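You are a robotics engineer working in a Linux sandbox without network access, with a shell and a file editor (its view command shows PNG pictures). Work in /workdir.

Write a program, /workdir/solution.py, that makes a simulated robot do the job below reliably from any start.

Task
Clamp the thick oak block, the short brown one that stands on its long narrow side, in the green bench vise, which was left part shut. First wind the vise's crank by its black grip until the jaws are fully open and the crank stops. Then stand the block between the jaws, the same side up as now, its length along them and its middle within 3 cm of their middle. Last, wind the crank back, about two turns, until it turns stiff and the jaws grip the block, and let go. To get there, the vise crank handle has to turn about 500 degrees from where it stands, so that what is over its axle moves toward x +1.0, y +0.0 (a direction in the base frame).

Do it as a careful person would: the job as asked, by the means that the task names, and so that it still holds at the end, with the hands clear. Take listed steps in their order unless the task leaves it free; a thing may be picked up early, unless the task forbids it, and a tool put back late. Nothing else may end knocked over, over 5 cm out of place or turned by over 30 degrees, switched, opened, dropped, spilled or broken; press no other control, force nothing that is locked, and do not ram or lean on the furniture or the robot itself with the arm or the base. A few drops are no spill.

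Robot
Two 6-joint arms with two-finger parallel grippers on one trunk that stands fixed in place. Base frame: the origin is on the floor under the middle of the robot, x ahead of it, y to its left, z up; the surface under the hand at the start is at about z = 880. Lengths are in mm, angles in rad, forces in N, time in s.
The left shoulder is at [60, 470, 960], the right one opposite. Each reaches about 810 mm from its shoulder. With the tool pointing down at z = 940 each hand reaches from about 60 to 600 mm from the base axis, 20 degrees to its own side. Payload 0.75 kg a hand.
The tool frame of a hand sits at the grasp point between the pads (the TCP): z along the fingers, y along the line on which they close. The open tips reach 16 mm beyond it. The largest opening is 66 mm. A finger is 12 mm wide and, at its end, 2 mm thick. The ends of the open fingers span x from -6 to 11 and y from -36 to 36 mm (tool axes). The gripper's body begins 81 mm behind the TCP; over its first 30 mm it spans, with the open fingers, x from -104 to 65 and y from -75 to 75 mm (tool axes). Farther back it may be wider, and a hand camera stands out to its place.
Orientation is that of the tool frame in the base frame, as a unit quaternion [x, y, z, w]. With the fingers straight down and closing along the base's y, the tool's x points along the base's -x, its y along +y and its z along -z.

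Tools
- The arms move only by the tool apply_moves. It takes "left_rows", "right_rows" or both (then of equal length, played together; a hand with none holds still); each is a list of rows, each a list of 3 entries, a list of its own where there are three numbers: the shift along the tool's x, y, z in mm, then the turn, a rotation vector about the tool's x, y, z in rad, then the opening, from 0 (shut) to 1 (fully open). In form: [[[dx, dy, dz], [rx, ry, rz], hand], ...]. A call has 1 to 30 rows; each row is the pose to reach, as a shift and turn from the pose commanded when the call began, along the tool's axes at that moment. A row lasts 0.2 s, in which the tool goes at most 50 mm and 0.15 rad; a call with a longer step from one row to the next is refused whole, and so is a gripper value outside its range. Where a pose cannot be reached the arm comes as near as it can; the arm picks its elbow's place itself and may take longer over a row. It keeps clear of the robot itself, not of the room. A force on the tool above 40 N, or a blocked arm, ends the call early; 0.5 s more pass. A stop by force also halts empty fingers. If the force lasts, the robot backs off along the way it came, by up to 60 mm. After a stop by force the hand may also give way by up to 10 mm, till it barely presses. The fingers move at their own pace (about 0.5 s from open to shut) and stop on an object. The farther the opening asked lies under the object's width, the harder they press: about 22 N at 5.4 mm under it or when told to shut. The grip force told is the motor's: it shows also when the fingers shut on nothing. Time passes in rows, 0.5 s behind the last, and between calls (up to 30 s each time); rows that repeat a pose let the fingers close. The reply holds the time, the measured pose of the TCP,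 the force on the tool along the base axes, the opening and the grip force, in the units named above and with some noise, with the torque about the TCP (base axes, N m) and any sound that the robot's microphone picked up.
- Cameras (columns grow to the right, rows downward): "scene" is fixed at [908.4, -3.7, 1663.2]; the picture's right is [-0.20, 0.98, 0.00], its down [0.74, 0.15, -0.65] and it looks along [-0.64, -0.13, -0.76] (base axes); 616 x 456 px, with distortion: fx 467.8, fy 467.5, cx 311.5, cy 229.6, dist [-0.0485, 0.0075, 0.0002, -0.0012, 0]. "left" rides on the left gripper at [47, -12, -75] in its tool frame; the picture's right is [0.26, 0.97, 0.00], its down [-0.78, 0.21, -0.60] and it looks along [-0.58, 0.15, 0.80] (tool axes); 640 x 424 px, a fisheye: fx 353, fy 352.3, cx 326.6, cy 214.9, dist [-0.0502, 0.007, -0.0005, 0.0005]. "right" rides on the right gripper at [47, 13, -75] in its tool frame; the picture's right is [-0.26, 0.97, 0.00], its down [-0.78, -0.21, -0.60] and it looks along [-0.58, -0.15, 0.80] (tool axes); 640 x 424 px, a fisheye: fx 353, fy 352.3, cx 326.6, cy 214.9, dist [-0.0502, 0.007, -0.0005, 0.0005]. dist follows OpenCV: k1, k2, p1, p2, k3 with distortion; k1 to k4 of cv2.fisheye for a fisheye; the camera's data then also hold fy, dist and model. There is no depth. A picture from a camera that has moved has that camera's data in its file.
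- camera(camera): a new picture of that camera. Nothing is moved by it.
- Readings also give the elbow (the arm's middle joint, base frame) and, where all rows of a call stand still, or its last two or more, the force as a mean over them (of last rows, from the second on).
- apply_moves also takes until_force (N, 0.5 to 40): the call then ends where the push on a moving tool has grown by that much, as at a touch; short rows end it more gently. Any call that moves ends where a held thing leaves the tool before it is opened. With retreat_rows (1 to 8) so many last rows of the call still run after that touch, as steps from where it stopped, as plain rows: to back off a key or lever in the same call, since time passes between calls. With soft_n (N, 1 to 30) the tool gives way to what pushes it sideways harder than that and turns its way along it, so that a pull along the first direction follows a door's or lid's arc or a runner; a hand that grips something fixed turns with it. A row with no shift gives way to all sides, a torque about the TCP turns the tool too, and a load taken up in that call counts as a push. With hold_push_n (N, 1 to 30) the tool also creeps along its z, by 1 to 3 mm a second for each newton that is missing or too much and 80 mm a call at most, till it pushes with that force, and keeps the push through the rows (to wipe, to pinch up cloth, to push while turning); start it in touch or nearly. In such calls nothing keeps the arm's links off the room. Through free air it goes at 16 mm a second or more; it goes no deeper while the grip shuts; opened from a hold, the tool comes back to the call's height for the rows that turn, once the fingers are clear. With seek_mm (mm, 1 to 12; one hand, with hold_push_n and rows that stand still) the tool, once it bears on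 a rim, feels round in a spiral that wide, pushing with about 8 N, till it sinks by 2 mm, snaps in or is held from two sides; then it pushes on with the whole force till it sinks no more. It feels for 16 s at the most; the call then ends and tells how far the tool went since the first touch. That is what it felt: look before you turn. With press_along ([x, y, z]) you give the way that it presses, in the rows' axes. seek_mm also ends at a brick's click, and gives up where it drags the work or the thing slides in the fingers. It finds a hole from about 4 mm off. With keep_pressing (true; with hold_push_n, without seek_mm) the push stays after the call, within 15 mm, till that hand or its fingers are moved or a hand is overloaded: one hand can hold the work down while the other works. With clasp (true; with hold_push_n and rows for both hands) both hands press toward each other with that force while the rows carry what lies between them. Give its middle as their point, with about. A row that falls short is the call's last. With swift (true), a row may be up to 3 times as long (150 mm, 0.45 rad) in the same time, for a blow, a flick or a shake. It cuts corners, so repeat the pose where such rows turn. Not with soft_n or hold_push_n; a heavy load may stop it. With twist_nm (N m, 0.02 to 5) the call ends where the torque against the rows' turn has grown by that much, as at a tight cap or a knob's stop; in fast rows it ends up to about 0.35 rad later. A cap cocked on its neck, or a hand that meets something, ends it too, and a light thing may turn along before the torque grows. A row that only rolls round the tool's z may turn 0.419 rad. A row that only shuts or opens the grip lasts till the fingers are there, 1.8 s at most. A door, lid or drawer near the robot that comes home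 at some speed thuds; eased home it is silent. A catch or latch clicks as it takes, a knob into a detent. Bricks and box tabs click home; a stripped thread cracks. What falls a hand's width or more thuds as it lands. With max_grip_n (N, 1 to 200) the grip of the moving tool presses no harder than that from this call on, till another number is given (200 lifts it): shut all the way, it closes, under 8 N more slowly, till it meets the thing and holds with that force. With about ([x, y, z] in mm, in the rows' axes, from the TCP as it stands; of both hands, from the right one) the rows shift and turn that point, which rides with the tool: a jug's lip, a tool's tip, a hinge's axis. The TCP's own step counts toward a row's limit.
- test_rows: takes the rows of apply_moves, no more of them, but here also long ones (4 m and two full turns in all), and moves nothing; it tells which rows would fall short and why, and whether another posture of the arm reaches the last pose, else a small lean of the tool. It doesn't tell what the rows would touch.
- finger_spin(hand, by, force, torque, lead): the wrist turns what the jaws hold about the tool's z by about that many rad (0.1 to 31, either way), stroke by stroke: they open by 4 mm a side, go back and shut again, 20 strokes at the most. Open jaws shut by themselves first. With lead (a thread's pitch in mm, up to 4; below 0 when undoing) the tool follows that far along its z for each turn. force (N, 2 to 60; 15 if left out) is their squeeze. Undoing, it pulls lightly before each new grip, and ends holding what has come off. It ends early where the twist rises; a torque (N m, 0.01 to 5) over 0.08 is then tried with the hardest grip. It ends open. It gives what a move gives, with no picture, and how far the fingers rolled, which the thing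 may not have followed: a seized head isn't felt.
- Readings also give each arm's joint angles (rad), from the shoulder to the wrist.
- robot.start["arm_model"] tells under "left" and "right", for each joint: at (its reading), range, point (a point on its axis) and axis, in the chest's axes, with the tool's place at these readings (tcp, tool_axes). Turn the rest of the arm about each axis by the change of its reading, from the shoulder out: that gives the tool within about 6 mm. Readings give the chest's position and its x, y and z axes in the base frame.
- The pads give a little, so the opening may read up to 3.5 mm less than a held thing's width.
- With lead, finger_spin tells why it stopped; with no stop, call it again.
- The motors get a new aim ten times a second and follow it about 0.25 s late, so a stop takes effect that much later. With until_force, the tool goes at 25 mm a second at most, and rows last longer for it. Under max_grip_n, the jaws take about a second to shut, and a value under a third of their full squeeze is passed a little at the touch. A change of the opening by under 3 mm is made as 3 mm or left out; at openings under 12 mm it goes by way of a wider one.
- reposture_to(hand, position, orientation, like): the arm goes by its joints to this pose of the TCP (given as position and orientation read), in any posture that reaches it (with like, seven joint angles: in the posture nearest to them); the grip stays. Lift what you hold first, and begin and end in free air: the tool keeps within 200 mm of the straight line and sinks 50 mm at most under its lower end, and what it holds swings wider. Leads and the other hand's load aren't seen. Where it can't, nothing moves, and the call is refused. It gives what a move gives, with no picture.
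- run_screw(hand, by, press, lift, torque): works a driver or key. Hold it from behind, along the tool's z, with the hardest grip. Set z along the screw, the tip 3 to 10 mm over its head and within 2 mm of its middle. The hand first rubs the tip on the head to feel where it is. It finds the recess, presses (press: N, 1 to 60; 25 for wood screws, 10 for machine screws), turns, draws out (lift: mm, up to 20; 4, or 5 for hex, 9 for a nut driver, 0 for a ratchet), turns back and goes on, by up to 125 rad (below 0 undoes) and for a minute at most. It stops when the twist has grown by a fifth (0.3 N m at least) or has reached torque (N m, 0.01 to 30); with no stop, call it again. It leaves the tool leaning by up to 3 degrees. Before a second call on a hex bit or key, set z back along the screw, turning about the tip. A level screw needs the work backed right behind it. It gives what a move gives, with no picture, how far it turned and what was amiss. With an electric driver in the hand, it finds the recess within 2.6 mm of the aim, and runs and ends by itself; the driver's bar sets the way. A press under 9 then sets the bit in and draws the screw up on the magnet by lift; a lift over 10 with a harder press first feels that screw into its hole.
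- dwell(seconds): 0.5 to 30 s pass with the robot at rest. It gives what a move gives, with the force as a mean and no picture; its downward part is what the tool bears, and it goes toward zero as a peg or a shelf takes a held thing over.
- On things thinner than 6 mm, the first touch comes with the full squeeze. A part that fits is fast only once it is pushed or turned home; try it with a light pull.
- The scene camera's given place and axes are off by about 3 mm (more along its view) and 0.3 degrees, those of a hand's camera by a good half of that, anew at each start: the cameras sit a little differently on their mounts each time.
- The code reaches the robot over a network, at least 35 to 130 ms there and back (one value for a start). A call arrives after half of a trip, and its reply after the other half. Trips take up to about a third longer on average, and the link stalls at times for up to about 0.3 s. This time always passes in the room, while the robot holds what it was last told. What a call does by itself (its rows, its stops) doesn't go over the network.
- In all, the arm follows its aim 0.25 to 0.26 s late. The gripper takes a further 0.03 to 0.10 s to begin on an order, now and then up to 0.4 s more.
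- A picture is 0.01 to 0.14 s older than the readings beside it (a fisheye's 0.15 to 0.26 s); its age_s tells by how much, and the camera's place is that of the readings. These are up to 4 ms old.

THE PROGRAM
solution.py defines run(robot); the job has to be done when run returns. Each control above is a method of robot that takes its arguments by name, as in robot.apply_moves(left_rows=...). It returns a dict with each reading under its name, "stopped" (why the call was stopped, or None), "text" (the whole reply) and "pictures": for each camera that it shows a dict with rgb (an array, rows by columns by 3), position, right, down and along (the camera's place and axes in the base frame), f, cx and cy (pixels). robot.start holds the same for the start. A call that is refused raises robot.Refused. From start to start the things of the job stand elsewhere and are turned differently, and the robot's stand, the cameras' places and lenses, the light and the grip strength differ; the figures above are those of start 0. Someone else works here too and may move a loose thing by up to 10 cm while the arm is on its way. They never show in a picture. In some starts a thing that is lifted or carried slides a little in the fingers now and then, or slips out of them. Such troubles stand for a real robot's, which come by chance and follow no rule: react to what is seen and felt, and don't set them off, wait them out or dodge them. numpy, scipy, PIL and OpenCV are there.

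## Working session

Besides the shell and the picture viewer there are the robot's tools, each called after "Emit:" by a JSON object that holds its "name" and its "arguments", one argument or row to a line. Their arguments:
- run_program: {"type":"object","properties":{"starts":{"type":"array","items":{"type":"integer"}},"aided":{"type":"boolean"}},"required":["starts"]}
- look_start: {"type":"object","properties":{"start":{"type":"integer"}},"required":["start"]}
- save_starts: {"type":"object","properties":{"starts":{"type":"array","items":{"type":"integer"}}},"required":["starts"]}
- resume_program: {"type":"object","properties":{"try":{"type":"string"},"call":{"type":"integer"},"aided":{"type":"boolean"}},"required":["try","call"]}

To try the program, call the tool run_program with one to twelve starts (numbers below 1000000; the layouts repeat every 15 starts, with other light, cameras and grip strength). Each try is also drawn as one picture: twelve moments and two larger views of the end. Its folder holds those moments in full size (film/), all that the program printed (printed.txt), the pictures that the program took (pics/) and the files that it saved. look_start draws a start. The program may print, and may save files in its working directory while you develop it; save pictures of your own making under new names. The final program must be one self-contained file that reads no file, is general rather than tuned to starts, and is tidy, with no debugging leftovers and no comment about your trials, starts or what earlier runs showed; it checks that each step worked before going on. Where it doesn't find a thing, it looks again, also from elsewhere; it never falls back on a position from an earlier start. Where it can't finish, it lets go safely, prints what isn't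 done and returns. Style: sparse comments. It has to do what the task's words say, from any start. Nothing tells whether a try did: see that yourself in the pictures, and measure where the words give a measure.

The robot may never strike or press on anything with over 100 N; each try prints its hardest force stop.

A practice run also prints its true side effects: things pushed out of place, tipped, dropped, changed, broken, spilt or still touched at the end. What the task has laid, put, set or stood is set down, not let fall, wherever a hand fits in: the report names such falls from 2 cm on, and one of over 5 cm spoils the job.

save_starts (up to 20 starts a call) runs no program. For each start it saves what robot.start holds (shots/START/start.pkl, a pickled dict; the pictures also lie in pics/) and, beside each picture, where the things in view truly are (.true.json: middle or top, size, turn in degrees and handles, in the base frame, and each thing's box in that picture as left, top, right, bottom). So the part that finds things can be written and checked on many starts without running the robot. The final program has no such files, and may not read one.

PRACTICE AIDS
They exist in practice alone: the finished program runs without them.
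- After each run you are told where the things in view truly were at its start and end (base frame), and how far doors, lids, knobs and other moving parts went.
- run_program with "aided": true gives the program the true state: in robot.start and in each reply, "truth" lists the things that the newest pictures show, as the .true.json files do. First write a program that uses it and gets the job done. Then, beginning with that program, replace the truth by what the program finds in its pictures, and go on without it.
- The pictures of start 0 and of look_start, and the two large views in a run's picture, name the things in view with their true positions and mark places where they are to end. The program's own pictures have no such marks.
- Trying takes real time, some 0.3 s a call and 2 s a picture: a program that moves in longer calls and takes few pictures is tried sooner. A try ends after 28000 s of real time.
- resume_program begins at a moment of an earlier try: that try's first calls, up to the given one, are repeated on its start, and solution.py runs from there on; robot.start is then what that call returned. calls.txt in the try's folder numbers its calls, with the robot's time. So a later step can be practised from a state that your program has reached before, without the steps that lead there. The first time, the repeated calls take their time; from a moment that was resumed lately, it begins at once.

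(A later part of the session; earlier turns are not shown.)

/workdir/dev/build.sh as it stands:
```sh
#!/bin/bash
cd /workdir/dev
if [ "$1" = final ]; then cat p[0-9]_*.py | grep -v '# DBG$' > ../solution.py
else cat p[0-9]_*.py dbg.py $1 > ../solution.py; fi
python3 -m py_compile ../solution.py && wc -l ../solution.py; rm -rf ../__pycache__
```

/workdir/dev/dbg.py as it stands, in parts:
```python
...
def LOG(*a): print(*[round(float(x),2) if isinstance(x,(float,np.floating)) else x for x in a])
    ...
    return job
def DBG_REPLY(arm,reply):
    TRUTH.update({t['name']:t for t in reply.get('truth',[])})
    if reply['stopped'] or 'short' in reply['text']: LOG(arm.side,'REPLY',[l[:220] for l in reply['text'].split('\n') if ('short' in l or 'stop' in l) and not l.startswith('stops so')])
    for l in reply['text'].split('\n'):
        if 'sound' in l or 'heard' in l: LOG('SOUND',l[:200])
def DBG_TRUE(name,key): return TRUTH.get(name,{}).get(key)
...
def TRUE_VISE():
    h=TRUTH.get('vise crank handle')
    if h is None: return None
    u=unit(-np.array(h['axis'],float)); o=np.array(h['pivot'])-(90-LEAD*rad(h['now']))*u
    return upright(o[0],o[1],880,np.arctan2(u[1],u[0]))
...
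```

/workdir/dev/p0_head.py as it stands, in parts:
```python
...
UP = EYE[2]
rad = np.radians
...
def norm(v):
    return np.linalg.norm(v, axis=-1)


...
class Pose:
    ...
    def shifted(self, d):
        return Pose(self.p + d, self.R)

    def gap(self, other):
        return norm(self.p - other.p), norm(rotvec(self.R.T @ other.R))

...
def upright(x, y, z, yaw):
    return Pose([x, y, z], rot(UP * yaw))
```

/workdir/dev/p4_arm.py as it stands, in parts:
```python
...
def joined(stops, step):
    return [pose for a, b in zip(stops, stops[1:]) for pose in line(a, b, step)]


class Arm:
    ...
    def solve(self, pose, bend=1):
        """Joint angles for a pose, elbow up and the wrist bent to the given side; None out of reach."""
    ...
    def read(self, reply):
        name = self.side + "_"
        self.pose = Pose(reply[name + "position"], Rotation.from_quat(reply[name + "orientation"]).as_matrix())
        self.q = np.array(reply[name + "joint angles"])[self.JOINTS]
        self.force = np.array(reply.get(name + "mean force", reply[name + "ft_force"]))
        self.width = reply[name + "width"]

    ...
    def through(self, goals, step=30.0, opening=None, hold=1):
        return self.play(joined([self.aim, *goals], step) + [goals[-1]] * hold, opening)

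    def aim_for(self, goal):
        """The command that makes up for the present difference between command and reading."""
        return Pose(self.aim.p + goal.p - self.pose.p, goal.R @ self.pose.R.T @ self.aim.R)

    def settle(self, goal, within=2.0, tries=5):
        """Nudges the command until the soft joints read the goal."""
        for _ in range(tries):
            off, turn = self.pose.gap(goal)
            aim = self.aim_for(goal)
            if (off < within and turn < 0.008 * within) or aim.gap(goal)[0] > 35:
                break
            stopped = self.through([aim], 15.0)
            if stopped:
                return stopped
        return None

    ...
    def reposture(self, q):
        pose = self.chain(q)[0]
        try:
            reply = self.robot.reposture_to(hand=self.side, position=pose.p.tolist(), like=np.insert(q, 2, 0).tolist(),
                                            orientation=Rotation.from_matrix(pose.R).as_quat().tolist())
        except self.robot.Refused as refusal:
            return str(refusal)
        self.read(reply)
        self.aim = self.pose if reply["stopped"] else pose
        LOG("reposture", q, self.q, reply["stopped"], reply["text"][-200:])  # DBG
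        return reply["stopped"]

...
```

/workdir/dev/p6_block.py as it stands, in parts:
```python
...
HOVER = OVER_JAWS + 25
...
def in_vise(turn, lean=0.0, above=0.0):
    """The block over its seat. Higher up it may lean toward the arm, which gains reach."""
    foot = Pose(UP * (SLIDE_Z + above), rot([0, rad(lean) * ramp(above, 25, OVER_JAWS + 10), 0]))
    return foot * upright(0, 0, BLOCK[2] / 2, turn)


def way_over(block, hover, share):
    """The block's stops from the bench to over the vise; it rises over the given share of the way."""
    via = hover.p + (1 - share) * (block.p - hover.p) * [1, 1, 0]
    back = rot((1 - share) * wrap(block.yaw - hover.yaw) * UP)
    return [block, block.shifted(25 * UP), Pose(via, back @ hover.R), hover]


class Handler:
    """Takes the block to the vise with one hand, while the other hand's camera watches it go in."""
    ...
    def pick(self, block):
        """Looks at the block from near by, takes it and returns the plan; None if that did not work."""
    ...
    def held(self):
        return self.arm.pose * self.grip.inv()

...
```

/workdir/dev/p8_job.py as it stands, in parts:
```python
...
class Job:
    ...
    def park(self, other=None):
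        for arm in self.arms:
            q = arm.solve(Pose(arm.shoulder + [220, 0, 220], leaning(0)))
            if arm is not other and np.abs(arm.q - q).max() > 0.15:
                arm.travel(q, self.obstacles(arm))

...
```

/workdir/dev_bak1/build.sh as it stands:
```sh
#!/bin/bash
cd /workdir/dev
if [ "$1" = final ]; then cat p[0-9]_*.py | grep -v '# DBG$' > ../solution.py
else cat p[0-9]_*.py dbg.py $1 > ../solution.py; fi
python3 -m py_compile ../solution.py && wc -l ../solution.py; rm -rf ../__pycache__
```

Emit:
{"name": "run_program", "arguments": {
  "starts": [1,3,14,13],
  "aided": true
}}

```text
start 1: the program ran to its end; ended at 552 s after 346 calls; force stops 3, the hardest at 49 N; side effects: vise block tipped; picture: runs/008_start1/film.png
truly, at the start (base frame, mm): vise crank handle middle [295.0, 211.0, 925.0], turned to 500.0 degrees (shut 0.0, open 2880.0); oak corner block middle [670.0, 298.0, 922.0], turned 45.0 degrees; vise jaws top [405.0, 118.0, 960.0], turned -135.0 degrees; vise sliding jaw middle [385.0, 138.0, 960.0], slid to 8.3 (shut 0.0, open 48.0)
truly, at the end (base frame, mm): vise crank handle middle [317.0, 220.0, 956.0], turned to 1049.8 degrees (shut 0.0, open 2880.0); oak corner block middle [477.0, 217.0, 950.0], turned 145.0 degrees; vise sliding jaw middle [392.0, 131.0, 960.0], slid to 17.5 (shut 0.0, open 48.0)
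truly, parts that move: vise crank handle turns from 0 (shut) to 2880 (open) degrees: 500 at the start, 82.9 to 1049.8 on the way, 1049.8 at the end; vise sliding jaw slides from 0 (shut) to 48 (open) mm: 8.3 at the start, 1.4 to 17.5 on the way, 17.5 at the end
 1.2  5.5 -2.3] 988.5
    sent 996 done 993.8 lead 2.1 push -6 [9.6 5.6 6.2] 16.9 [ 1.3  5.4 -2.8] 991.4
    sent 999 done 997.2 lead 1.7 push -7 [10.1  4.5  8.1] 16.9 [ 1.1  5.6 -2. ] 994.6
    sent 1002 done 999.7 lead 2.2 push -5 [13.5  4.8  7.5] 16.9 [ 1.2  5.8 -2.6] 997.4
    sent 1005 done 1002.7 lead 2.2 push -5 [11.4  7.1  7.7] 16.9 [ 1.3  5.8 -2.3] 1000.5
  sight 37 m 0.43 n 199 grip 0.42 ang 997.6 (was 1002.7) true 998.6 err [ -9.4 -13.3   5. ] [-0.3 -1.3 -3.3]
  sight 38 m 0.43 n 230 grip 0.57 ang 998.4 (was 997.6) true 998.6 err [-8.2 -9.3  2.8] [-0.4 -1.4 -3.6]
  take 998.43 60 77.31 off [-0.2  0.1 -2.5] [-0.1  0.2  2.6 -1.5 -1.4  1.8]
    sent 1001 done 997.8 lead 3.6 push 11 [12.4  0.5 -9.3] 17.7 [ 0.3  0.  -5. ] 997.1
    sent 1004 done 999.0 lead 5.4 push 17 [ 13.   -1.7 -16.2] 17.4 [ 0.3 -0.2 -7.5] 998.5
    sent 1007 done 1001.4 lead 6.0 push 19 [ 14.4   0.3 -16.7] 17.4 [ 0.5 -0.2 -8.4] 1000.8
    sent 1010 done 1004.5 lead 5.9 push 17 [ 15.7   0.3 -14.5] 17.4 [ 0.6 -0.3 -8.4] 1004.2
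    sent 1013 done 1008.2 lead 5.2 push 15 [ 17.5  -0.7 -11.1] 17.4 [ 0.7 -0.6 -7.5] 1008.0
    sent 1016 done 1011.3 lead 5.2 push 16 [ 19.2  -3.8 -12. ] 17.4 [ 1.  -0.5 -7.4] 1011.5
    sent 1019 done 1014.2 lead 5.2 push 16 [ 20.2  -4.  -12.4] 17.4 [ 1.4 -0.3 -7.5] 1014.3
    sent 1022 done 1017.9 lead 4.5 push 14 [ 18.3  -5.1 -10.4] 17.2 [ 1.2 -0.8 -6.8] 1018.2
    sent 1025 done 1021.2 lead 4.2 push 16 [ 22.6  -5.8 -10.9] 17.2 [ 1.6 -0.8 -6.3] 1021.9
    sent 1028 done 1024.7 lead 3.7 push 16 [22.5 -5.3 -9.6] 17.2 [ 1.5 -1.1 -5.9] 1025.4
    sent 1031 done 1028.1 lead 3.3 push 15 [23.3 -6.5 -8.4] 17.2 [ 1.7 -1.4 -5.5] 1029.0
    sent 1034 done 1031.0 lead 3.4 push 15 [24.1 -7.1 -8.9] 17.2 [ 2.  -1.4 -5.6] 1032.1
    sent 1037 done 1034.5 lead 2.9 push 15 [ 24.7 -10.2  -8.9] 17.2 [ 1.8 -1.9 -5.5] 1035.5
    sent 1040 done 1037.7 lead 2.8 push 15 [26.7 -9.5 -7. ] 17.2 [ 1.9 -1.9 -5.3] 1038.8
    sent 1043 done 1041.0 lead 2.4 push 14 [ 26.9 -11.9  -6.8] 17.2 [ 1.7 -2.1 -5.3] 1042.0
    sent 1046 done 1044.4 lead 2.1 push 13 [ 28.5 -13.1  -5.5] 17.2 [ 1.9 -2.8 -5.4] 1045.4
    sent 1049 done 1047.4 lead 2.0 push 13 [ 27.9 -12.6  -4.2] 16.9 [ 1.4 -2.4 -5.8] 1048.5
shut False 1047.4
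reposture [-0.2 -0.6  2.2 -1.   0.2  1. ] [-0.2 -0.6  2.2 -1.   0.2  0.9] None , 1.541, 0.002, 1.981, -0.007]
right_elbow: [2.8, -470.0, 1260.9]
chest position: [0.1, 0.2, 960.1]
chest axes: [[1.0, 0.0, 0.0], [0.0, 1.0, 0.0], [0.0, 0.0, 1.0]]
stops so far: 3, the hardest at 49 N

start 3: the program crashed; ended at 146 s after 88 calls; force stops 2, the hardest at 40 N; side effects: none; picture: runs/008_start3/film.png
truly, at the start (base frame, mm): vise crank handle middle [358.0, -159.0, 925.0], turned to 500.0 degrees (shut 0.0, open 2880.0); oak corner block middle [517.0, -362.0, 922.0], turned 0.0 degrees; vise jaws top [370.0, -303.0, 960.0], turned 180.0 degrees; vise sliding jaw middle [370.0, -275.0, 960.0], slid to 8.3 (shut 0.0, open 48.0)
truly, at the end (base frame, mm): vise crank handle middle [370.0, -151.0, 959.0], turned to 0.0 degrees (shut 0.0, open 2880.0); oak corner block middle [517.0, -362.0, 922.0], turned 0.0 degrees; vise sliding jaw middle [370.0, -267.0, 960.0], slid to 0.0 (shut 0.0, open 48.0); wood glue bottle middle [370.0, -770.0, 962.0], turned 160.0 degrees
truly, parts that move: vise crank handle turns from 0 (shut) to 2880 (open) degrees: 500 at the start, -0 to 500 on the way, 0 at the end; vise sliding jaw slides from 0 (shut) to 48 (open) mm: 8.3 at the start, 0 to 8.3 on the way, 0 at the end
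[-4.7  5.3 -1.9] 19.6 [-4.4 -0.1 -1.2] 27.7
    sent 22 done 26.2 lead 4.6 push 9 [-9.1  8.  -2.5] 19.6 [-6.2  0.  -1.9] 26.0
    sent 19 done 23.4 lead 4.8 push 10 [-10.2  10.4  -1.4] 19.6 [-6.5 -0.1 -1.8] 23.3
    sent 16 done 21.2 lead 5.6 push 11 [-11.8  11.   -1.7] 19.6 [-7.6  0.  -1.8] 20.8
    sent 13 done 18.4 lead 5.8 push 12 [-13.1  14.2  -1.2] 19.8 [-8.  -0.2 -1.5] 17.9
    sent 10 done 15.6 lead 6.0 push 14 [-14.3  14.6  -2.3] 19.8 [-8.4 -0.2 -1.2] 15.1
    sent 7 done 13.0 lead 6.4 push 15 [-15.7  15.2  -0.8] 19.8 [-8.9 -0.2 -0.8] 12.3
    sent 4 done 9.8 lead 6.2 push 15 [-15.7  16.4  -1.3] 19.8 [-8.7 -0.4 -0.3] 9.2
    sent 1 done 7.0 lead 6.4 push 16 [-16.8  18.1  -1.3] 19.8 [-9.  -0.3  0.1] 6.3
    sent -2 done 3.7 lead 6.1 push 17 [-17.3  18.7  -1.1] 19.8 [-8.6 -0.5  0.4] 3.1
    sent -5 done 0.7 lead 6.2 push 12 [-12.2  13.    0. ] 19.8 [-8.5 -0.2  1.1] 0.1
    sent -8 done 0.5 lead 8.9 push 21 [-22.   24.8  -1.5] 19.8 [-12.3  -0.4   1.5] -0.0
left REPLY ['stopped in row 2 (left hand): the force on the tool passed its limit at 40 N (the readings are from after the stop); the commanded pose is now the measured one']
    sent -11 done 0.6 lead 12.0 push -6 [ 6.2 -2.   2.4] 19.9 [0. 0. 0.] -0.0
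  sight 8 m 0.55 n 163 grip 0.57 ang 0.2 (was 0.6) true 0.0 err [-0.9 -5.1  3.4] [-0.9  2.7 -0.3]
open True 0.23
reposture [ 0.5  0.1  1.7 -0.8  0.2  0.6] [ 0.5  0.1  1.7 -0.8  0.2  0.6] None  1.532, 0.009, 1.979, -0.003]
right_elbow: [8.1, -470.2, 1261.2]
chest position: [-0.0, 0.3, 960.1]
chest axes: [[1.0, 0.0, 0.0], [0.0, 1.0, 0.0], [0.0, 0.0, 1.0]]
stops so far: 2, the hardest at 40 N
  cand s 11.0 m 0.34 n 51 [ 601.  -562.9  923.5] -1.16 oak 1.00 0.00
  cand s 10.5 m 0.33 n 51 [ 617.3 -562.2  921.1] -1.28 oak 1.00 0.00
  cand s 9.4 m 0.33 n 51 [ 601.9 -562.9  923.3] 178.21 oak 1.00 0.00
  cand s 7.7 m 0.28 n 51 [ 563.2 -562.   921.7] 4.19 oak 1.00 0.00
Traceback (most recent call last):
  File "solution.py", line 1210, in run
    Job(robot).run()
    ~~~~~~~~~~~~~~^^
  File "solution.py", line 1192, in run
    block = DBG_BEST(fits)
  File "solution.py", line 1274, in DBG_BEST
    return next(f for f in fits if c is None or norm(f.pose.p-c)<25).pose
           ~~~~^^^^^^^^^^^^^^^^^^^^^^^^^^^^^^^^^^^^^^^^^^^^^^^^^^^^^
StopIteration

start 14: the program ran to its end; ended at 182 s after 102 calls; force stops 1, the hardest at 40 N; side effects: vise block is still touched; vise block does not stay where it was left; picture: runs/008_start14/film.png
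truly, at the start (base frame, mm): vise crank handle middle [366.0, 211.0, 925.0], turned to 500.0 degrees (shut 0.0, open 2880.0); oak corner block middle [668.0, 282.0, 922.0], turned 45.0 degrees; vise sliding jaw middle [456.0, 138.0, 960.0], slid to 8.3 (shut 0.0, open 48.0)
truly, at the end (base frame, mm): vise crank handle middle [368.0, 226.0, 959.0], turned to 0.0 degrees (shut 0.0, open 2880.0); oak corner block middle [659.0, 276.0, 944.0], turned 45.0 degrees; cedar shim middle [799.0, 219.0, 883.0], turned 43.0 degrees; cedar shim middle [834.0, 184.0, 883.0], turned 48.0 degrees; vise sliding jaw middle [450.0, 144.0, 960.0], slid to 0.0 (shut 0.0, open 48.0); wood glue bottle middle [806.0, -212.0, 962.0], turned -155.0 degrees; countertop sample middle [940.0, 49.0, 940.0], turned -135.0 degrees
truly, parts that move: vise crank handle turns from 0 (shut) to 2880 (open) degrees: 500 at the start, -0 to 500.5 on the way, 0 at the end; vise sliding jaw slides from 0 (shut) to 48 (open) mm: 8.3 at the start, 0 to 8.3 on the way, 0 at the end
5 [ 1.  -6.4 -5.1] 19.8 [-2.9 -3.3 -1.9] 23.0
    sent 15 done 17.2 lead 2.4 push 5 [ 0.9 -6.7 -5.5] 19.8 [-2.  -2.6 -0.9] 19.7
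    sent 12 done 13.9 lead 2.1 push 3 [ 0.  -3.7 -1.4] 19.8 [-1.8 -2.4 -0.4] 16.6
    sent 9 done 10.2 lead 1.3 push 1 [-2.2 -0.1  4.4] 19.8 [-1.1 -1.7  0.7] 13.4
    sent 6 done 6.5 lead 0.7 push 3 [-3.1 -2.1  4.4] 19.8 [-0.5 -1.1  1.4] 10.0
    sent 3 done 3.8 lead 0.9 push 4 [-1.1 -4.6  7.5] 19.8 [-0.6 -1.3  2.1] 7.4
    sent -0 done 0.2 lead 0.4 push 6 [ 1.8 -9.3  7.5] 19.8 [-0.1 -0.6  3.1] 4.6
    sent -3 done -2.5 lead 0.7 push 5 [ 2.  -7.9  6.9] 19.8 [-0.1 -0.8  3.6] 1.8
    sent -6 done -4.4 lead 1.8 push 8 [-0.7 -9.   9.2] 19.8 [-0.8 -2.   4.2] -0.0
    sent -9 done -4.6 lead 4.6 push 12 [-4.9 -9.7 11. ] 19.4 [-3.3 -5.   4.7] -0.0
    sent -12 done -5.1 lead 7.1 push 16 [ -6.8 -14.2   9.7] 19.8 [-5.5 -7.5  5.3] -0.0
    sent -15 done -5.4 lead 9.8 push 20 [ -9.9 -16.2  11.5] 19.8 [ -7.9 -10.5   6. ] -0.0
  sight 9 m 0.53 n 180 grip 0.58 ang 0.2 (was -5.4) true 0.0 err [16.4  8.4 -4. ] [0.3 2.6 2.6]
open True 0.25
reposture [-0.  -0.7  2.4 -0.9  0.2  0.8] [-0.  -0.7  2.4 -0.9  0.2  0.8] None right_joint angles: [0.002, -0.333, 0.0, 1.581, 0.0, 1.906, 0.002]
right_elbow: [18.0, -470.2, 1262.9]
chest position: [0.1, 0.0, 959.9]
chest axes: [[1.0, 0.0, 0.0], [0.0, 1.0, 0.0], [0.0, 0.0, 1.0]]
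  cand s 11.1 m 0.36 n 48 [667.8 277.7 922.7] 44.35 oak 0.99 0.10
  cand s 8.9 m 0.31 n 51 [801.5  66.2 924.1] 44.93 oak 1.00 -0.00
  cand s 8.7 m 0.25 n 71 [418.4 -48.6 923.3] 135.17 oak 0.97 0.00
  cand s 6.5 m 0.25 n 51 [782.6  47.  925.1] 49.61 oak 1.00 -0.00
plan merit,side,tilt,turn,lean,share,ease,gap 0.18 left 55.0 -1.57 10 0.4 0.17 23.64
  block 11 left s 31.6 m 0.41 n 112 oak 1.00 0.10 [666.4 293.2 913.3] [ 0.4  1.7 47.5] true [668.0, 282.0, 922.0] 45.0
  block 12 left s 17.9 m 0.35 n 82 oak 1.00 0.08 [672.  293.2 915.8] [-0.4  2.2 47.9] true [668.0, 282.0, 922.0] 45.0
  block 13 left s 32.8 m 0.43 n 107 oak 0.99 0.12 [671.  291.1 916.9] [-0.6  2.  47.6] true [668.0, 282.0, 922.0] 45.0
grasp off [-0.7 -0.6 -5.8] [671.  291.1 916.9] [ 0.5  1.   0.6 -0.9  1.4  1.4]
width 37.8
post True [ 476.3 -112.1 1084.6]
carry [-2.7  1.8 -9.3] [ 2.   0.4 35.7] 37.8 [666.0, 283.0, 939.0]
left REPLY ['stopped in row 4 (left hand): the force on the tool passed its limit at 40 N (the readings are from after the stop); the commanded pose is now the measured one']
carry [  72.5   59.8 -144.2] [0. 0. 0.] 37.8 [659.0, 276.0, 944.0]
Not done: no place

start 13: the program ran to its end; ended at 371 s after 235 calls; force stops 3, the hardest at 40 N; side effects: none; picture: runs/008_start13/film.png
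truly, at the start (base frame, mm): vise crank handle middle [358.0, -59.0, 925.0], turned to 500.0 degrees (shut 0.0, open 2880.0); oak corner block middle [714.0, -218.0, 922.0], turned 0.0 degrees; vise jaws top [370.0, -203.0, 960.0], turned 180.0 degrees; vise sliding jaw middle [370.0, -175.0, 960.0], slid to 8.3 (shut 0.0, open 48.0)
truly, at the end (base frame, mm): vise crank handle middle [364.0, -63.0, 958.0], turned to 738.7 degrees (shut 0.0, open 2880.0); oak corner block middle [373.0, -201.0, 1003.0], turned 0.0 degrees; wood glue bottle middle [370.0, -670.0, 962.0], turned 160.0 degrees; vise sliding jaw middle [370.0, -179.0, 960.0], slid to 12.3 (shut 0.0, open 48.0); masking tape roll middle [310.0, -810.0, 898.0], turned 0.0 degrees
truly, parts that move: vise crank handle turns from 0 (shut) to 2880 (open) degrees: 500 at the start, -0 to 738.7 on the way, 738.7 at the end; vise sliding jaw slides from 0 (shut) to 48 (open) mm: 8.3 at the start, 0 to 12.3 on the way, 12.3 at the end
 641.3 lead 14.0 push -3 [-11.8   4.6   0.5] 19.4 [0. 0. 0.] 639.4
  sight 30 m 0.43 n 214 grip 0.76 ang 638.0 (was 641.3) true 638.8 err [ 3.8  9.7 19.6] [-3.7  2.4 -0.5]
  take 638.01 60 48.72 off [-0.1  0.  -4.9] [ 0.6  0.9  0.9  1.4  1.4 -0.8]
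    sent 678 done 668.0 lead 10.1 push 15 [ 22.5 -23.8  -2.2] 16.6 [  1.6  -5.  -14.6] 670.2
    sent 697 done 691.6 lead 5.2 push 18 [ 20.1 -27.3  -1.4] 16.2 [ -1.3  -6.8 -13.6] 693.1
  sight 31 m 0.53 n 270 grip 0.58 ang 695.2 (was 691.6) true 695.5 err [ 6.7 11.2 18.6] [-3.7  3.4  0.1]
  take 695.21 70 58.43 off [ 0.9 -1.  -0.1] [ 0.6  0.7  1.3  1.6  1.2 -0.9]
    sent 698 done 695.2 lead 3.0 push 5 [ 6.4 -6.2  1. ] 18.7 [ 3.7  0.1 -2. ] 694.8
    sent 701 done 695.4 lead 5.8 push 18 [ 20.3 -17.1   0.4] 18.7 [ 7.   0.2 -4. ] 694.8
    sent 704 done 697.6 lead 6.6 push 17 [ 18.1 -14.8  -0.3] 18.4 [ 7.7  0.1 -5. ] 696.8
    sent 707 done 700.4 lead 6.8 push 20 [ 20.6 -17.5  -1.2] 18.4 [ 8.1 -0.3 -5.1] 699.6
    sent 710 done 704.1 lead 6.1 push 19 [ 19.6 -16.2  -0.1] 18.4 [ 7.2 -0.4 -5. ] 703.1
    sent 713 done 707.1 lead 6.1 push 19 [ 19.3 -16.9  -1.2] 18.4 [ 7.3 -0.9 -5.2] 706.2
    sent 716 done 711.1 lead 5.1 push 18 [ 18.2 -16.4  -1.3] 18.4 [ 6.2 -1.4 -4.9] 709.8
    sent 719 done 714.7 lead 4.5 push 17 [ 17.5 -16.   -0.1] 18.4 [ 5.5 -1.5 -4.8] 713.4
    sent 722 done 718.1 lead 4.1 push 17 [ 17.7 -18.3  -0.8] 18.4 [ 5.2 -1.7 -4.9] 716.7
    sent 725 done 721.6 lead 3.7 push 17 [ 17.  -19.1  -0.3] 18.4 [ 4.9 -2.  -5.1] 719.8
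    sent 728 done 725.5 lead 2.7 push 18 [ 18.  -18.9  -0.4] 18.4 [ 3.9 -2.3 -5.3] 723.7
    sent 731 done 728.5 lead 2.7 push 16 [ 16.4 -18.3  -0.3] 18.4 [ 4.2 -2.3 -5.6] 726.5
    sent 734 done 731.5 lead 2.7 push 17 [ 17.4 -19.2  -0.8] 18.4 [ 4.6 -2.4 -5.8] 729.4
    sent 737 done 734.0 lead 3.2 push 17 [ 18.6 -20.9  -2.4] 18.0 [ 5.5 -2.5 -5.6] 731.6
    sent 740 done 737.0 lead 3.2 push 17 [ 18.4 -22.4  -1.7] 18.0 [ 5.9 -2.7 -5.8] 734.3
    sent 743 done 739.2 lead 4.0 push 20 [ 21.9 -26.5  -1.5] 18.0 [ 7.4 -2.4 -5.5] 736.3
    sent 746 done 740.9 lead 5.3 push 21 [ 23.9 -30.1  -2.5] 18.0 [ 9.3 -2.4 -5.2] 737.7
left REPLY ['stopped in row 2 (left hand): the force on the tool passed its limit at 40 N (the readings are from after the stop); the commanded pose is now the measured one']
    sent 749 done 741.8 lead 7.5 push -4 [-3.1 -2.4 -2.8] 18.0 [0. 0. 0.] 738.7
  sight 32 m 0.45 n 220 grip 0.47 ang 738.6 (was 741.8) true 738.7 err [ 7.   8.3 13.9] [-3.4  3.7  0.3]
shut True 738.64
```

```bash
cd /workdir/runs/008_start1; grep -v '^right_\|^chest\|^stops' printed.txt | cut -c1-200 | head -120
```

```text
crank arm left {1: np.float64(0.9837117539785805), -1: np.float64(1.9835977463598018)}
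reposture [ 1.3 -0.6  2.6  1.3 -0.2 -1. ] [ 1.3 -0.6  2.6  1.3 -0.2 -1. ] None t_joint angles: [-0.002, -0.337, 0.0, 1.585, 0.002, 1.901, -0.003]
  sight 1 m 0.47 n 230 grip 0.50 ang 500.0 (was 500.0) true 500.0 err [ 2.4 -4.4  3.4] [ 0.8 -2.5 -0.9]
  sight 2 m 0.42 n 233 grip 0.58 ang 500.1 (was 500.0) true 500.0 err [-4.2 -9.7  3.5] [ 0.1 -2.  -2.1]
  take 500.13 60 -5.0 off [ 0.5  0.6 -1.2] [ 1.3 -0.   2.8  0.7 -0.8 -0.4]
    sent 460 done 466.5 lead 6.3 push 11 [  9.6 -13.1 -11.2] 17.2 [ 0.9  1.  -9.1] 466.1
    sent 420 done 423.1 lead 3.0 push -1 [-6.6 -4.4  4.1] 16.9 [-3.9 -0.5 -3.3] 421.9
    sent 390 done 393.3 lead 3.2 push 0 [-11.6   1.1   9.8] 16.6 [-5.1 -0.6 -2.1] 392.6
  sight 3 m 0.44 n 172 grip 0.52 ang 392.4 (was 393.3) true 392.4 err [ -5.4 -13.1   5.9] [ 1.2 -0.8 -1.6]
  sight 4 m 0.45 n 203 grip 0.58 ang 392.4 (was 392.4) true 392.4 err [-6.7 -8.3  4. ] [ 0.4 -1.9 -1.3]
  take 392.4 70 -123.28 off [ 0.2 -0.4 -0.2] [ 1.5  0.1  2.8  1.  -1.6 -2.4]
    sent 352 done 353.3 lead 0.9 push 10 [-6.5 -7.8 -0.7] 19.0 [-0.5 -1.3 -0. ] 355.9
    sent 312 done 311.6 lead -0.8 push -3 [ 6.8 -9.9 -5.7] 18.7 [ 1.   0.7 -0.5] 314.6
    sent 272 done 271.3 lead -1.1 push 8 [-9.5  3.8  7.8] 18.2 [-2.9 -1.  -1.6] 276.0
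    sent 269 done 267.8 lead -1.3 push 9 [-9.8  0.   8.8] 18.2 [-3.  -0.9 -1.8] 272.8
  sight 5 m 0.45 n 242 grip 0.35 ang 270.4 (was 267.8) true 270.8 err [ -1.4 -10.1   4.9] [ 1.5 -2.  -2.2]
  take 270.37 50 -72.82 off [ 0.1  0.  -1.8] [ 1.1  0.   2.8  1.  -1.2 -1.7]
    sent 230 done 227.8 lead -2.5 push -5 [-0.9 -8.9 -0.9] 17.4 [-1.1 -1.6 -3.1] 226.5
    sent 190 done 191.0 lead 0.7 push -0 [-0.1 -2.5  7.2] 17.2 [0.9 0.3 0.5] 193.4
    sent 183 done 183.3 lead 0.8 push -2 [ 0.1 -3.   5.4] 17.2 [0.8 0.7 0.1] 186.4
  sight 6 m 0.47 n 206 grip 0.56 ang 186.7 (was 183.3) true 186.7 err [ -2.7 -10.6   2.3] [-0.1 -1.7 -2.8]
  take 186.71 50 -3.3 off [ 0.3  0.  -0.9] [ 0.8 -0.1  2.8  0.1 -0.5 -0.2]
    sent 147 done 148.1 lead 1.4 push -7 [-4.5 -1.   6.6] 16.6 [-0.2  2.2 -1.8] 149.6
    sent 107 done 108.6 lead 1.9 push -8 [-2.6  3.3  8. ] 16.6 [-1.1  1.6 -2.9] 110.6
    sent 78 done 80.3 lead 1.9 push -9 [-3.6  3.   8.8] 16.6 [-1.8  0.8 -2.7] 82.9
left REPLY ["left hand out of reach, approached as far as the arm can: row 3 (row 3: the arm would meet the robot's body; short by 21.0 mm and 0.0 rad)"]
left NO ROUTE
left NO ROUTE
left NO ROUTE
left NO ROUTE
left NO ROUTE
left REPLY ['left hand out of reach, approached as far as the arm can: row 18 (row 18: joint 6 at its end (1 is at the shoulder); short by 22.0 mm and 0.105 rad)']
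  sight 7 m 0.46 n 247 grip 0.62 ang 87.6 (was 80.3) true 84.3 err [-9.8 -0.   0.6] [ 3.8  1.3 -2.8]
left REPLY ['stopped in row 5 (left hand): the force on the tool passed its limit at 46 N (the readings are from after the stop); the commanded pose is now the measured one']
open False 87.57
reposture [ 0.7 -0.6  2.3 -1.9  0.2  2.2] [ 0.7 -0.6  2.3 -1.9  0.2  2.2] None  1.585, 0.003, 1.901, -0.003]
  cand s 12.6 m 0.44 n 39 [ 431.1 -201.1  923.2] 140.03 oak 1.00 0.06
  cand s 11.6 m 0.39 n 44 [667.1 299.  923.7] 44.24 oak 1.00 0.09
  cand s 11.1 m 0.43 n 37 [ 485.9 -244.8  922.9] 143.96 oak 1.00 0.04
  cand s 10.1 m 0.37 n 43 [ 358.1 -127.1  919.4] 133.3 oak 1.00 0.06
plan merit,side,tilt,turn,lean,share,ease,gap 0.32 left 55.0 -1.57 5 0.4 0.27 24.83
  block 9 left s 46.4 m 0.50 n 124 oak 1.00 0.14 [678.7 293.2 925.1] [ 0.1 -2.1 42.7] true [670.0, 298.0, 922.0] 45.0
  block 10 left s 27.1 m 0.46 n 81 oak 1.00 0.08 [675.4 296.5 924.3] [ 0.7 -1.8 42.6] true [670.0, 298.0, 922.0] 45.0
  block 11 left s 34.1 m 0.42 n 117 oak 0.90 0.14 [674.1 293.5 925.2] [-1.8 -2.6 42.5] true [670.0, 298.0, 922.0] 45.0
grasp off [ -0.9  -0.2 -13.8] [674.1 293.5 925.2] [ 0.5  0.9  0.8 -1.   1.2  1.6]
width 37.7
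post True [ 407.7 -108.9 1083.8]
carry [-0.3 -0.7 -8.5] [ 1.2  1.  44.4] 37.7 [669.0, 297.0, 939.0]
carry [ 7.2 -5.7 10.5] [-5.8  6.9 33.9] 37.7 [567.0, 224.0, 1090.0]
carry [-2.4  0.1  3.5] [-1.3  8.2 23.8] 37.7 [392.0, 131.0, 1085.0]
  align 12 right m 0.40 n 285 ang 92 [-8.1 -2.7 -6.2] [-0.4 -2.   2.4]
  held 12 right m 0.59 n 71 rel [  9.7  -0.  206.1] [2.  2.8 4.2] true [ 10.5   0.  205. ] 48.0 sd [2.1 1.9 0.6] [0.5 1.3 0.7] moved [-1.8  4.2  0.2]
  align 13 scene m 0.42 n 47 ang 92 [-0.5 -0.1 -0.3] [-0.  0.  0.]
  held 13 scene m 0.52 n 25 rel [  9.6   0.2 205.9] [2.  3.5 4.2] true [ 10.5   0.  205. ] 48.0 sd [1.  1.  0.4] [0.4 1.1 0.5] moved [-0.1 -0.2 -0.2]
over 80.0 [12.6  3.   7.1]
  align 14 right m 0.40 n 286 ang 92 [-8.2 -2.6 -6.1] [-0.4 -1.9  2.4]
  held 14 right m 0.56 n 77 rel [  4.6  -0.2 200.9] [-0.2  4.7 -1.4] true [  4.8   0.  200. ] 44.0 sd [1.7 1.6 0.5] [0.5 1.2 0.7] moved [-1.2  1.  -0.9]
  align 15 scene m 0.37 n 53 ang 91 [-0.9 -0.  -0.8] [-0.  0.  0.]
  held 15 scene m 0.54 n 23 rel [  4.3   0.1 200.9] [-0.1  5.2 -1.4] true [  4.8   0.  200. ] 44.0 sd [1.  1.  0.4] [0.5 1.  0.6] moved [-0.  -0.4 -0. ]
over 80.0 [2.9 0.7 1.8]
  align 16 right m 0.39 n 287 ang 92 [-8.1 -2.6 -6. ] [-0.4 -2.   2.4]
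  held 16 right m 0.55 n 77 rel [  5.   -0.8 200.9] [-0.3  4.6 -1.6] true [  4.8   0.  200. ] 44.0 sd [1.7 1.6 0.5] [0.5 1.2 0.7] moved [0.1 0.8 0. ]
  align 17 scene m 0.36 n 52 ang 91 [-0.6 -0.1 -0.4] [-0.  0.  0.]
  held 17 scene m 0.52 n 23 rel [  4.6  -0.3 200.9] [-0.1  5.3 -1.5] true [  4.8   0.  201. ] 44.0 sd [1.  1.  0.4] [0.5 1.  0.6] moved [-0.  -0.6 -0. ]
over 62.0 [ 3.5  1.5 16.9]
  align 18 right m 0.42 n 242 ang 92 [-8.  -2.6 -6.3] [-0.5 -2.   2.4]
  held 18 right m 0.63 n 77 rel [  5.4  -1.  184.1] [-0.6  4.9  0.1] true [  4.8   0.  184. ] 45.0 sd [1.7 1.5 0.6] [0.5 1.2 0.6] moved [-0.1  0.9 -0.4]
  align 19 scene m 0.38 n 45 ang 91 [-1.   0.1 -0.8] [-0.  0.  0.]
  held 19 scene m 0.49 n 23 rel [  4.1   0.2 184.4] [-0.3  5.3  0.4] true [  4.8   0.  184. ] 45.0 sd [1.  1.  0.4] [0.5 1.  0.5] moved [ 0.  -1.8  0.4]
over 62.0 [2.3 1.4 1.1]
down 50.0 [-0.6  0.5 -0.6] [ 1.9 -0.1  8.8] [-9.7 17.7 -6.8] [397.0, 124.0, 1052.0]
down 38.5 [-0.  -0.3  0.6] [1.9 0.3 8.2] [-5.6  9.6 -2.9] [399.0, 123.0, 1042.0]
down 27.0 [ 0.8 -1.2  0.7] [1.2 1.3 7.4] [ 0.6 -4.5  2.9] [400.0, 121.0, 1030.0]
down 15.5 [-0.1  0.3  0.9] [1.3 1.  6.4] [ 1.4 -3.4  3.9] [399.0, 122.0, 1019.0]
down 4.0 [0.4 0.4 0.6] [0.9 0.7 5.8] [ 0.6 -3.4  2.4] [400.0, 123.0, 1007.0]
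seat [0.8 0.3 3.6] [0.7 0.9 1.9] [  3.2 -10.    9.9] [400.0, 122.0, 1006.0]
seat [1.1 0.2 3.5] [ 0.6  1.1 -3. ] [  1.7 -13.   15.2] [400.0, 122.0, 1006.0]
seat [1.4 0.1 3.5] [ 0.4  1.1 -8. ] [  4.2 -17.5  20.5] [400.0, 122.0, 1006.0]
  align 20 right m 0.42 n 174 ang 91 [-7.6 -2.  -6.5] [-0.1 -2.1  2.6]
  held 20 right m 0.56 n 45 rel [ -0.7  -1.2 126. ] [-0.9  0.1  0. ] true [ -1.5   0.7 126. ] 45.0 sd [1.7 1.6 1. ] [0.8 1.3 0.7] moved [-0.1  0.3  0. ]
  align 21 scene m 0.34 n 43 ang 89 [-2.8 -0.1 -1.8] [-0.   0.1 -0. ]
  held 21 scene m 0.50 n 17 rel [ -2.1  -0.  126.8] [-0.6  0.1  0.2] true [ -1.5   0.7 126. ] 45.0 sd [1.2 1.1 0.7] [0.7 1.2 0.6] moved [ 0.2 -1.8  0.8]
seated [1.3 0.4 3.5]
left REPLY ['stopped in row 5 (left hand): the force on the tool passed its limit at 40 N (the readings are from after the stop); the commanded pose is now the measured one']
left REPLY ['stopped in row 4 (left hand): the force on the tool passed its limit at 49 N (the readings are from after the stop); the commanded pose is now the measured one']
reposture [ 0.3 -0.2  2.  -1.3 -0.2  2.2] [ 0.3 -0.1  2.  -1.3 -0.2  2.1] None 0, 1.534, 0.009, 1.977, -0.01]
  sight 23 m 0.50 n 203 grip 0.63 ang 103.3 (was 87.6) true 103.3 err [-12.1  -6.    5.8] [-1.4 -0.9 -2.6]
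  sight 24 m 0.49 n 202 grip 0.63 ang 103.5 (was 103.3) true 103.3 err [-14.4  -6.9   2.5] [-0.5 -0.5 -3.1]
  sight 25 m 0.50 n 252 grip 0.59 ang 103.4 (was 103.5) true 103.3 err [-10.   -7.9   3. ] [-1.1 -1.1 -2.8]
  take 103.4 50 61.65 off [-0.3 -0.4 -0.2] [ 0.6 -0.   2.8 -0.9 -1.   1.5]
    sent 143 done 145.8 lead -2.4 push -8 [11.4 -5.2 -6.3] 16.9 [ 2.1  1.2 -2.7] 144.0
    sent 150 done 150.7 lead -0.6 push -2 [ 5.4 -3.3 -0.6] 16.6 [ 0.7 -0.5 -1.4] 148.4
  sight 26 m 0.50 n 204 grip 0.51 ang 149.2 (was 150.7) true 148.4 err [ -8.3 -10.5   2.7] [-1.2 -0.9 -3. ]
  take 149.17 50 29.34 off [-0.2 -0.1 -0.1] [ 0.7 -0.   2.8 -0.7 -0.7  0.9]
    sent 189 done 188.3 lead 0.9 push -2 [10.  -8.6 -0.6] 16.4 [-0.8 -0.3 -3.3] 184.0
    sent 229 done 227.4 lead 1.8 push -6 [11.8  1.8 -0.5] 16.4 [ 0.1  3.3 -5.7] 223.4
    sent 269 done 265.7 lead 2.8 push -7 [12.2  3.2  6. ] 16.4 [ 2.3  5.8 -4.5] 263.6
  sight 27 m 0.47 n 190 grip 0.67 ang 260.6 (was 265.7) true 261.4 err [ -5.5 -12.    3.8] [ 0.6 -1.8 -3.1]
  take 260.55 70 4.28 off [ 0.7 -0.3  0.2] [ 0.2 -0.2  2.9 -0.8 -0.9  0.4]
    sent 301 done 296.7 lead 3.8 push 16 [ 28.8 -11.8 -11.2] 19.2 [ 5.4  2.7 -3.1] 298.0
    sent 341 done 339.8 lead 0.7 push 3 [13.  -4.7 10.9] 19.5 [2.3 0.7 3.1] 343.6
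    sent 381 done 380.0 lead 0.6 push 11 [13.8 -4.3 12.8] 19.5 [ 1.3 -0.4  0.6] 384.2
    sent 385 done 384.3 lead 0.6 push 11 [14.2 -3.5  9. ] 19.5 [ 1.4 -0.5  0.4] 388.4
  sight 28 m 0.31 n 173 grip 0.45 ang 386.3 (was 384.3) true 388.5 err [-12.1 -11.3  -1.6] [ 1.7  0.  -1.2]
  sight 29 m 0.38 n 339 grip 0.40 ang 388.5 (was 386.3) true 388.5 err [-8.5 -7.8  3.5] [-0.2 -1.2 -2.2]
  take 388.49 60 110.72 off [-0.1 -0.7 -0.4] [ 0.5 -0.   2.9 -0.8 -1.6  2.1]
    sent 428 done 429.9 lead -1.4 push -3 [ 9.8 -9.3 -3.1] 17.7 [-0.4 -2.1 -1.6] 429.4
    sent 468 done 465.0 lead 3.5 push 7 [ 1.8 -3.3  7.1] 17.4 [ 0.2 -2.9  4.7] 464.5
    sent 499 done 496.1 lead 3.1 push 4 [ 6.7 -5.9  7.5] 17.4 [-0.8 -4.   2.9] 495.1
  sight 30 m 0.52 n 181 grip 0.51 ang 495.8 (was 496.1) true 495.1 err [-9.4 -9.4  3.1] [-0.9 -0.9 -2.5]
  take 495.83 50 43.88 off [-0.  -0.6 -0.3] [ 0.7  0.   2.8 -0.8 -0.9  1.1]
    sent 536 done 535.5 lead 0.4 push -0 [ 6.6 -7.5 -5.9] 16.4 [ 0.2 -1.3 -2.5] 532.2
    sent 576 done 574.2 lead 1.6 push -7 [13.  -1.3  0.3] 16.4 [-0.8  2.2 -5.5] 569.9
    sent 615 done 613.1 lead 1.6 push -9 [13.9  5.6  4.8] 16.6 [ 1.5  5.5 -4. ] 610.9
  sight 31 m 0.54 n 146 grip 0.63 ang 609.7 (was 613.1) true 609.7 err [ -2.6 -12.4   3.4] [ 0.1 -1.3 -3.4]
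  take 609.72 60 -13.07 off [-0.7  0.5 -0.7] [ 0.5 -0.2  2.8 -0.4 -0.6 -0.1]
    sent 650 done 645.6 lead 4.1 push 9 [22.1 -7.6 -5.9] 17.9 [ 4.1  4.  -4.5] 645.1
    sent 690 done 689.0 lead 0.7 push 4 [12.4  3.1 10.5] 17.9 [2.2 1.7 2.5] 690.1
    sent 697 done 695.9 lead 0.8 push -2 [ 4.3  0.8 12.3] 17.7 [2.2 1.  2.4] 697.1
  sight 32 m 0.59 n 163 grip 0.67 ang 696.8 (was 695.9) true 697.2 err [ -6.  -11.6   5. ] [ 1.2 -2.1 -2.3]
```

View /workdir/runs/008_start1/film.png

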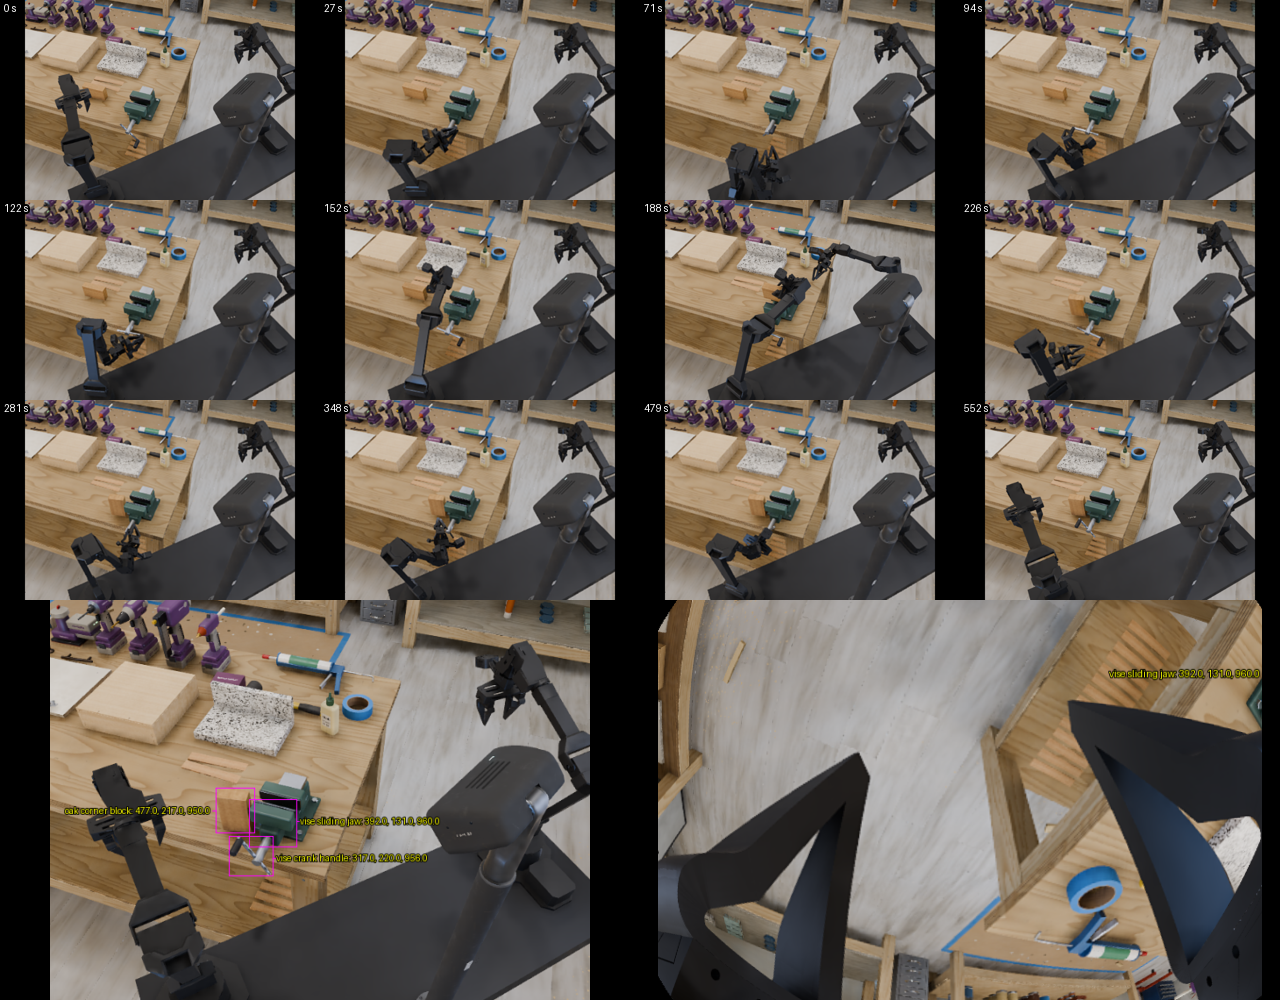

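```bash
cd /workdir/dev; python3 - <<'EOF'
s=open('dbg.py').read()
s=s.replace("def DBG_REPLY(arm,reply):\n","""_REC=[]
def DBG_REPLY(arm,reply):
    _REC.append(dict(side=arm.side,aim=(arm.aim.p,arm.aim.R),qa=arm.solve(arm.aim,np.sign(arm.q[4])),q=arm.q,pose=(arm.pose.p,arm.pose.R),f=arm.force,t=reply[arm.side+'_torque'],stopped=reply['stopped'],w=arm.width,clock=reply['clock']))
    pickle.dump(_REC,open('rec.pkl','wb'))
""")
open('dbg.py','w').write(s)
s=open('p4_arm.py').read()
s=s.replace('reply["text"][-200:])','"")').replace("aim.gap(goal)[0] > 35","aim.gap(goal)[0] > 60")
open('p4_arm.py','w').write(s)
EOF
cat > x3.py <<'EOF'
def run(robot):
    job=Job(robot); L,R=job.arms
    T={t['name']:t for t in robot.start['truth']}; TRUTH.update(T); job.vise=TRUE_VISE(); job.park()
    b=T['oak corner block']; B=upright(*b['centre'],rad(b['yaw']))
    h=Handler(job); c=h.pick(B); a=c.arm
    def show(tag,st): LOG(tag,st and 'STOP','q',a.q*10,'dq',(a.solve(a.aim)-a.q)*100 if a.solve(a.aim) is not None else None,'lead',a.aim.p-a.pose.p,'F',a.force,norm(a.force),DBG_TRUE('oak corner block','centre'))
    show('grasp',None)
    for i in range(6): show('up',a.through([a.aim.shifted(8*UP)]))
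    stops=way_over(h.block,job.vise*in_vise(c.turn,c.lean,HOVER),c.share)
    for p in joined([h.held(),stops[2],stops[3]],12.0):
        show('go',a.through([a.aim_for(p*h.grip)]))
EOF
./build.sh x3.py
```

```text
1288 ../solution.py
```

Emit:
{"name": "run_program", "arguments": {
  "starts": [14],
  "aided": true
}}

```text
start 14: the program ran to its end; ended at 61 s after 52 calls; force stops 7, the hardest at 58 N; side effects: vise block is still touched; picture: runs/009_start14/film.png
truly, at the start (base frame, mm): vise crank handle middle [366.0, 211.0, 925.0], turned to 500.0 degrees (shut 0.0, open 2880.0); oak corner block middle [668.0, 282.0, 922.0], turned 45.0 degrees; vise sliding jaw middle [456.0, 138.0, 960.0], slid to 8.3 (shut 0.0, open 48.0)
truly, at the end (base frame, mm): vise crank handle middle [366.0, 211.0, 925.0], turned to 500.0 degrees (shut 0.0, open 2880.0); oak corner block middle [460.0, 122.0, 1095.0], turned 42.0 degrees; vise sliding jaw middle [456.0, 138.0, 960.0], slid to 8.3 (shut 0.0, open 48.0); cedar shim middle [799.0, 219.0, 883.0], turned 43.0 degrees
truly, parts that move: vise crank handle turns from 0 (shut) to 2880 (open) degrees: 500 at the start, 500 to 500 on the way, 500 at the end; vise sliding jaw slides from 0 (shut) to 48 (open) mm: 8.3 at the start, 8.3 to 8.3 on the way, 8.3 at the end
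5 14.8] dq [ 0.1 -4.4 -0.6  0.1  0.5 -0.2] lead [-5.8  4.3 25.9] F [12.4 -7.9 -4. ] 15.24 [597.0, 227.0, 1075.0]
go None q [ 7.   6.8  7.  -9.4 15.5 15. ] dq [ 0.  -3.8 -1.6  0.1  0.8 -0.5] lead [-5.   3.8 25.4] F [ 18.  -14.2  -1.8] 23.0 [589.0, 223.0, 1081.0]
go None q [ 7.2  6.7  7.  -9.4 15.6 15.1] dq [-0.  -3.5 -3.4 -0.3  1.3 -1.1] lead [-4.5  5.1 29.7] F [ 9.7 -7.8 -6.8] 14.18 [583.0, 216.0, 1085.0]
go None q [ 7.4  6.6  7.  -9.5 15.8 15.2] dq [-0.2 -3.4 -3.3 -0.3  1.2 -1.3] lead [-4.3  6.  29.2] F [11.1 -8.7 -5.3] 15.07 [575.0, 210.0, 1090.0]
go None q [ 7.6  6.4  7.4 -9.6 15.8 15.4] dq [-0.2 -2.9 -3.6  0.1  1.7 -1.6] lead [-4.4  5.  25.3] F [ 25.2 -23.2   4.4] 34.53 [567.0, 204.0, 1093.0]
go None q [ 7.8  6.3  7.5 -9.6 16.  15.5] dq [-0.2 -3.1 -2.7 -0.1  1.2 -1.4] lead [-3.7  5.6 24.6] F [ 25.5 -22.5   4.9] 34.36 [557.0, 196.0, 1089.0]
go None q [ 8.   6.3  7.6 -9.6 16.1 15.7] dq [-0.1 -3.7 -2.  -0.1  0.9 -1.2] lead [-4.   5.7 25.6] F [ 23.9 -24.    3.2] 34.02 [549.0, 190.0, 1088.0]
go None q [ 8.2  6.2  7.8 -9.6 16.2 15.8] dq [-0.2 -4.3 -1.1 -0.   0.5 -0.4] lead [-4.3  6.1 25.7] F [ 19.9 -18.2   2.1] 27.05 [540.0, 182.0, 1088.0]
go None q [ 8.4  6.1  8.  -9.6 16.2 16.1] dq [ 0.  -3.8 -2.1 -0.1  1.2 -1.3] lead [-4.9  5.8 26.1] F [ 23.2 -23.7   3.2] 33.32 [532.0, 176.0, 1088.0]
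go None q [ 8.7  6.   8.1 -9.7 16.4 16.2] dq [-0.1 -3.8 -2.3 -0.1  1.5 -1. ] lead [-4.6  6.1 26.3] F [ 13.7 -13.   -2.2] 19.01 [522.0, 168.0, 1088.0]
go None q [ 8.9  6.   8.1 -9.7 16.6 16.4] dq [-0.4 -3.7 -2.5 -0.1  1.2 -1.4] lead [-3.4  7.2 25.9] F [ 16.4 -18.    0.9] 24.37 [512.0, 160.0, 1088.0]
go None q [ 9.1  6.   8.1 -9.7 16.7 16.4] dq [-0.2 -3.8 -2.2  0.2  1.5 -1.3] lead [-4.7  6.6 25.3] F [ 21.3 -24.2   3.4] 32.42 [506.0, 155.0, 1089.0]
go None q [ 9.3  5.9  8.2 -9.7 16.9 16.6] dq [-0.4 -3.1 -3.5  0.1  2.1 -2.2] lead [-3.6  6.8 25.4] F [ 20.7 -26.    2.8] 33.35 [495.0, 147.0, 1088.0]
go None q [ 9.5  5.9  8.1 -9.8 17.2 16.6] dq [-0.5 -2.4 -3.7  0.1  1.  -2. ] lead [-1.3  4.9 22.4] F [  0.3   2.3 -10.9] 11.14 [485.0, 143.0, 1091.0]
go None q [ 9.7  5.9  8.1 -9.8 17.2 16.7] dq [-0.5 -1.8 -3.   0.3  0.8 -1. ] lead [-0.4  4.1 16.8] F [ -2.9   7.5 -10.7] 13.38 [478.0, 134.0, 1093.0]
go None q [ 9.9  5.9  7.9 -9.8 17.4 16.8] dq [-0.3 -0.5 -2.2  0.1  0.8 -0.4] lead [0.3 1.9 8.4] F [-5.8 11.6 -8.7] 15.62 [469.0, 129.0, 1096.0]
go None q [10.1  5.9  7.9 -9.8 17.6 16.9] dq [-0.1  1.1 -2.4  0.4  0.6 -0.7] lead [ 1.5 -0.9  0.6] F [-11.6  20.4 -11.9] 26.31 [460.0, 122.0, 1095.0]
```

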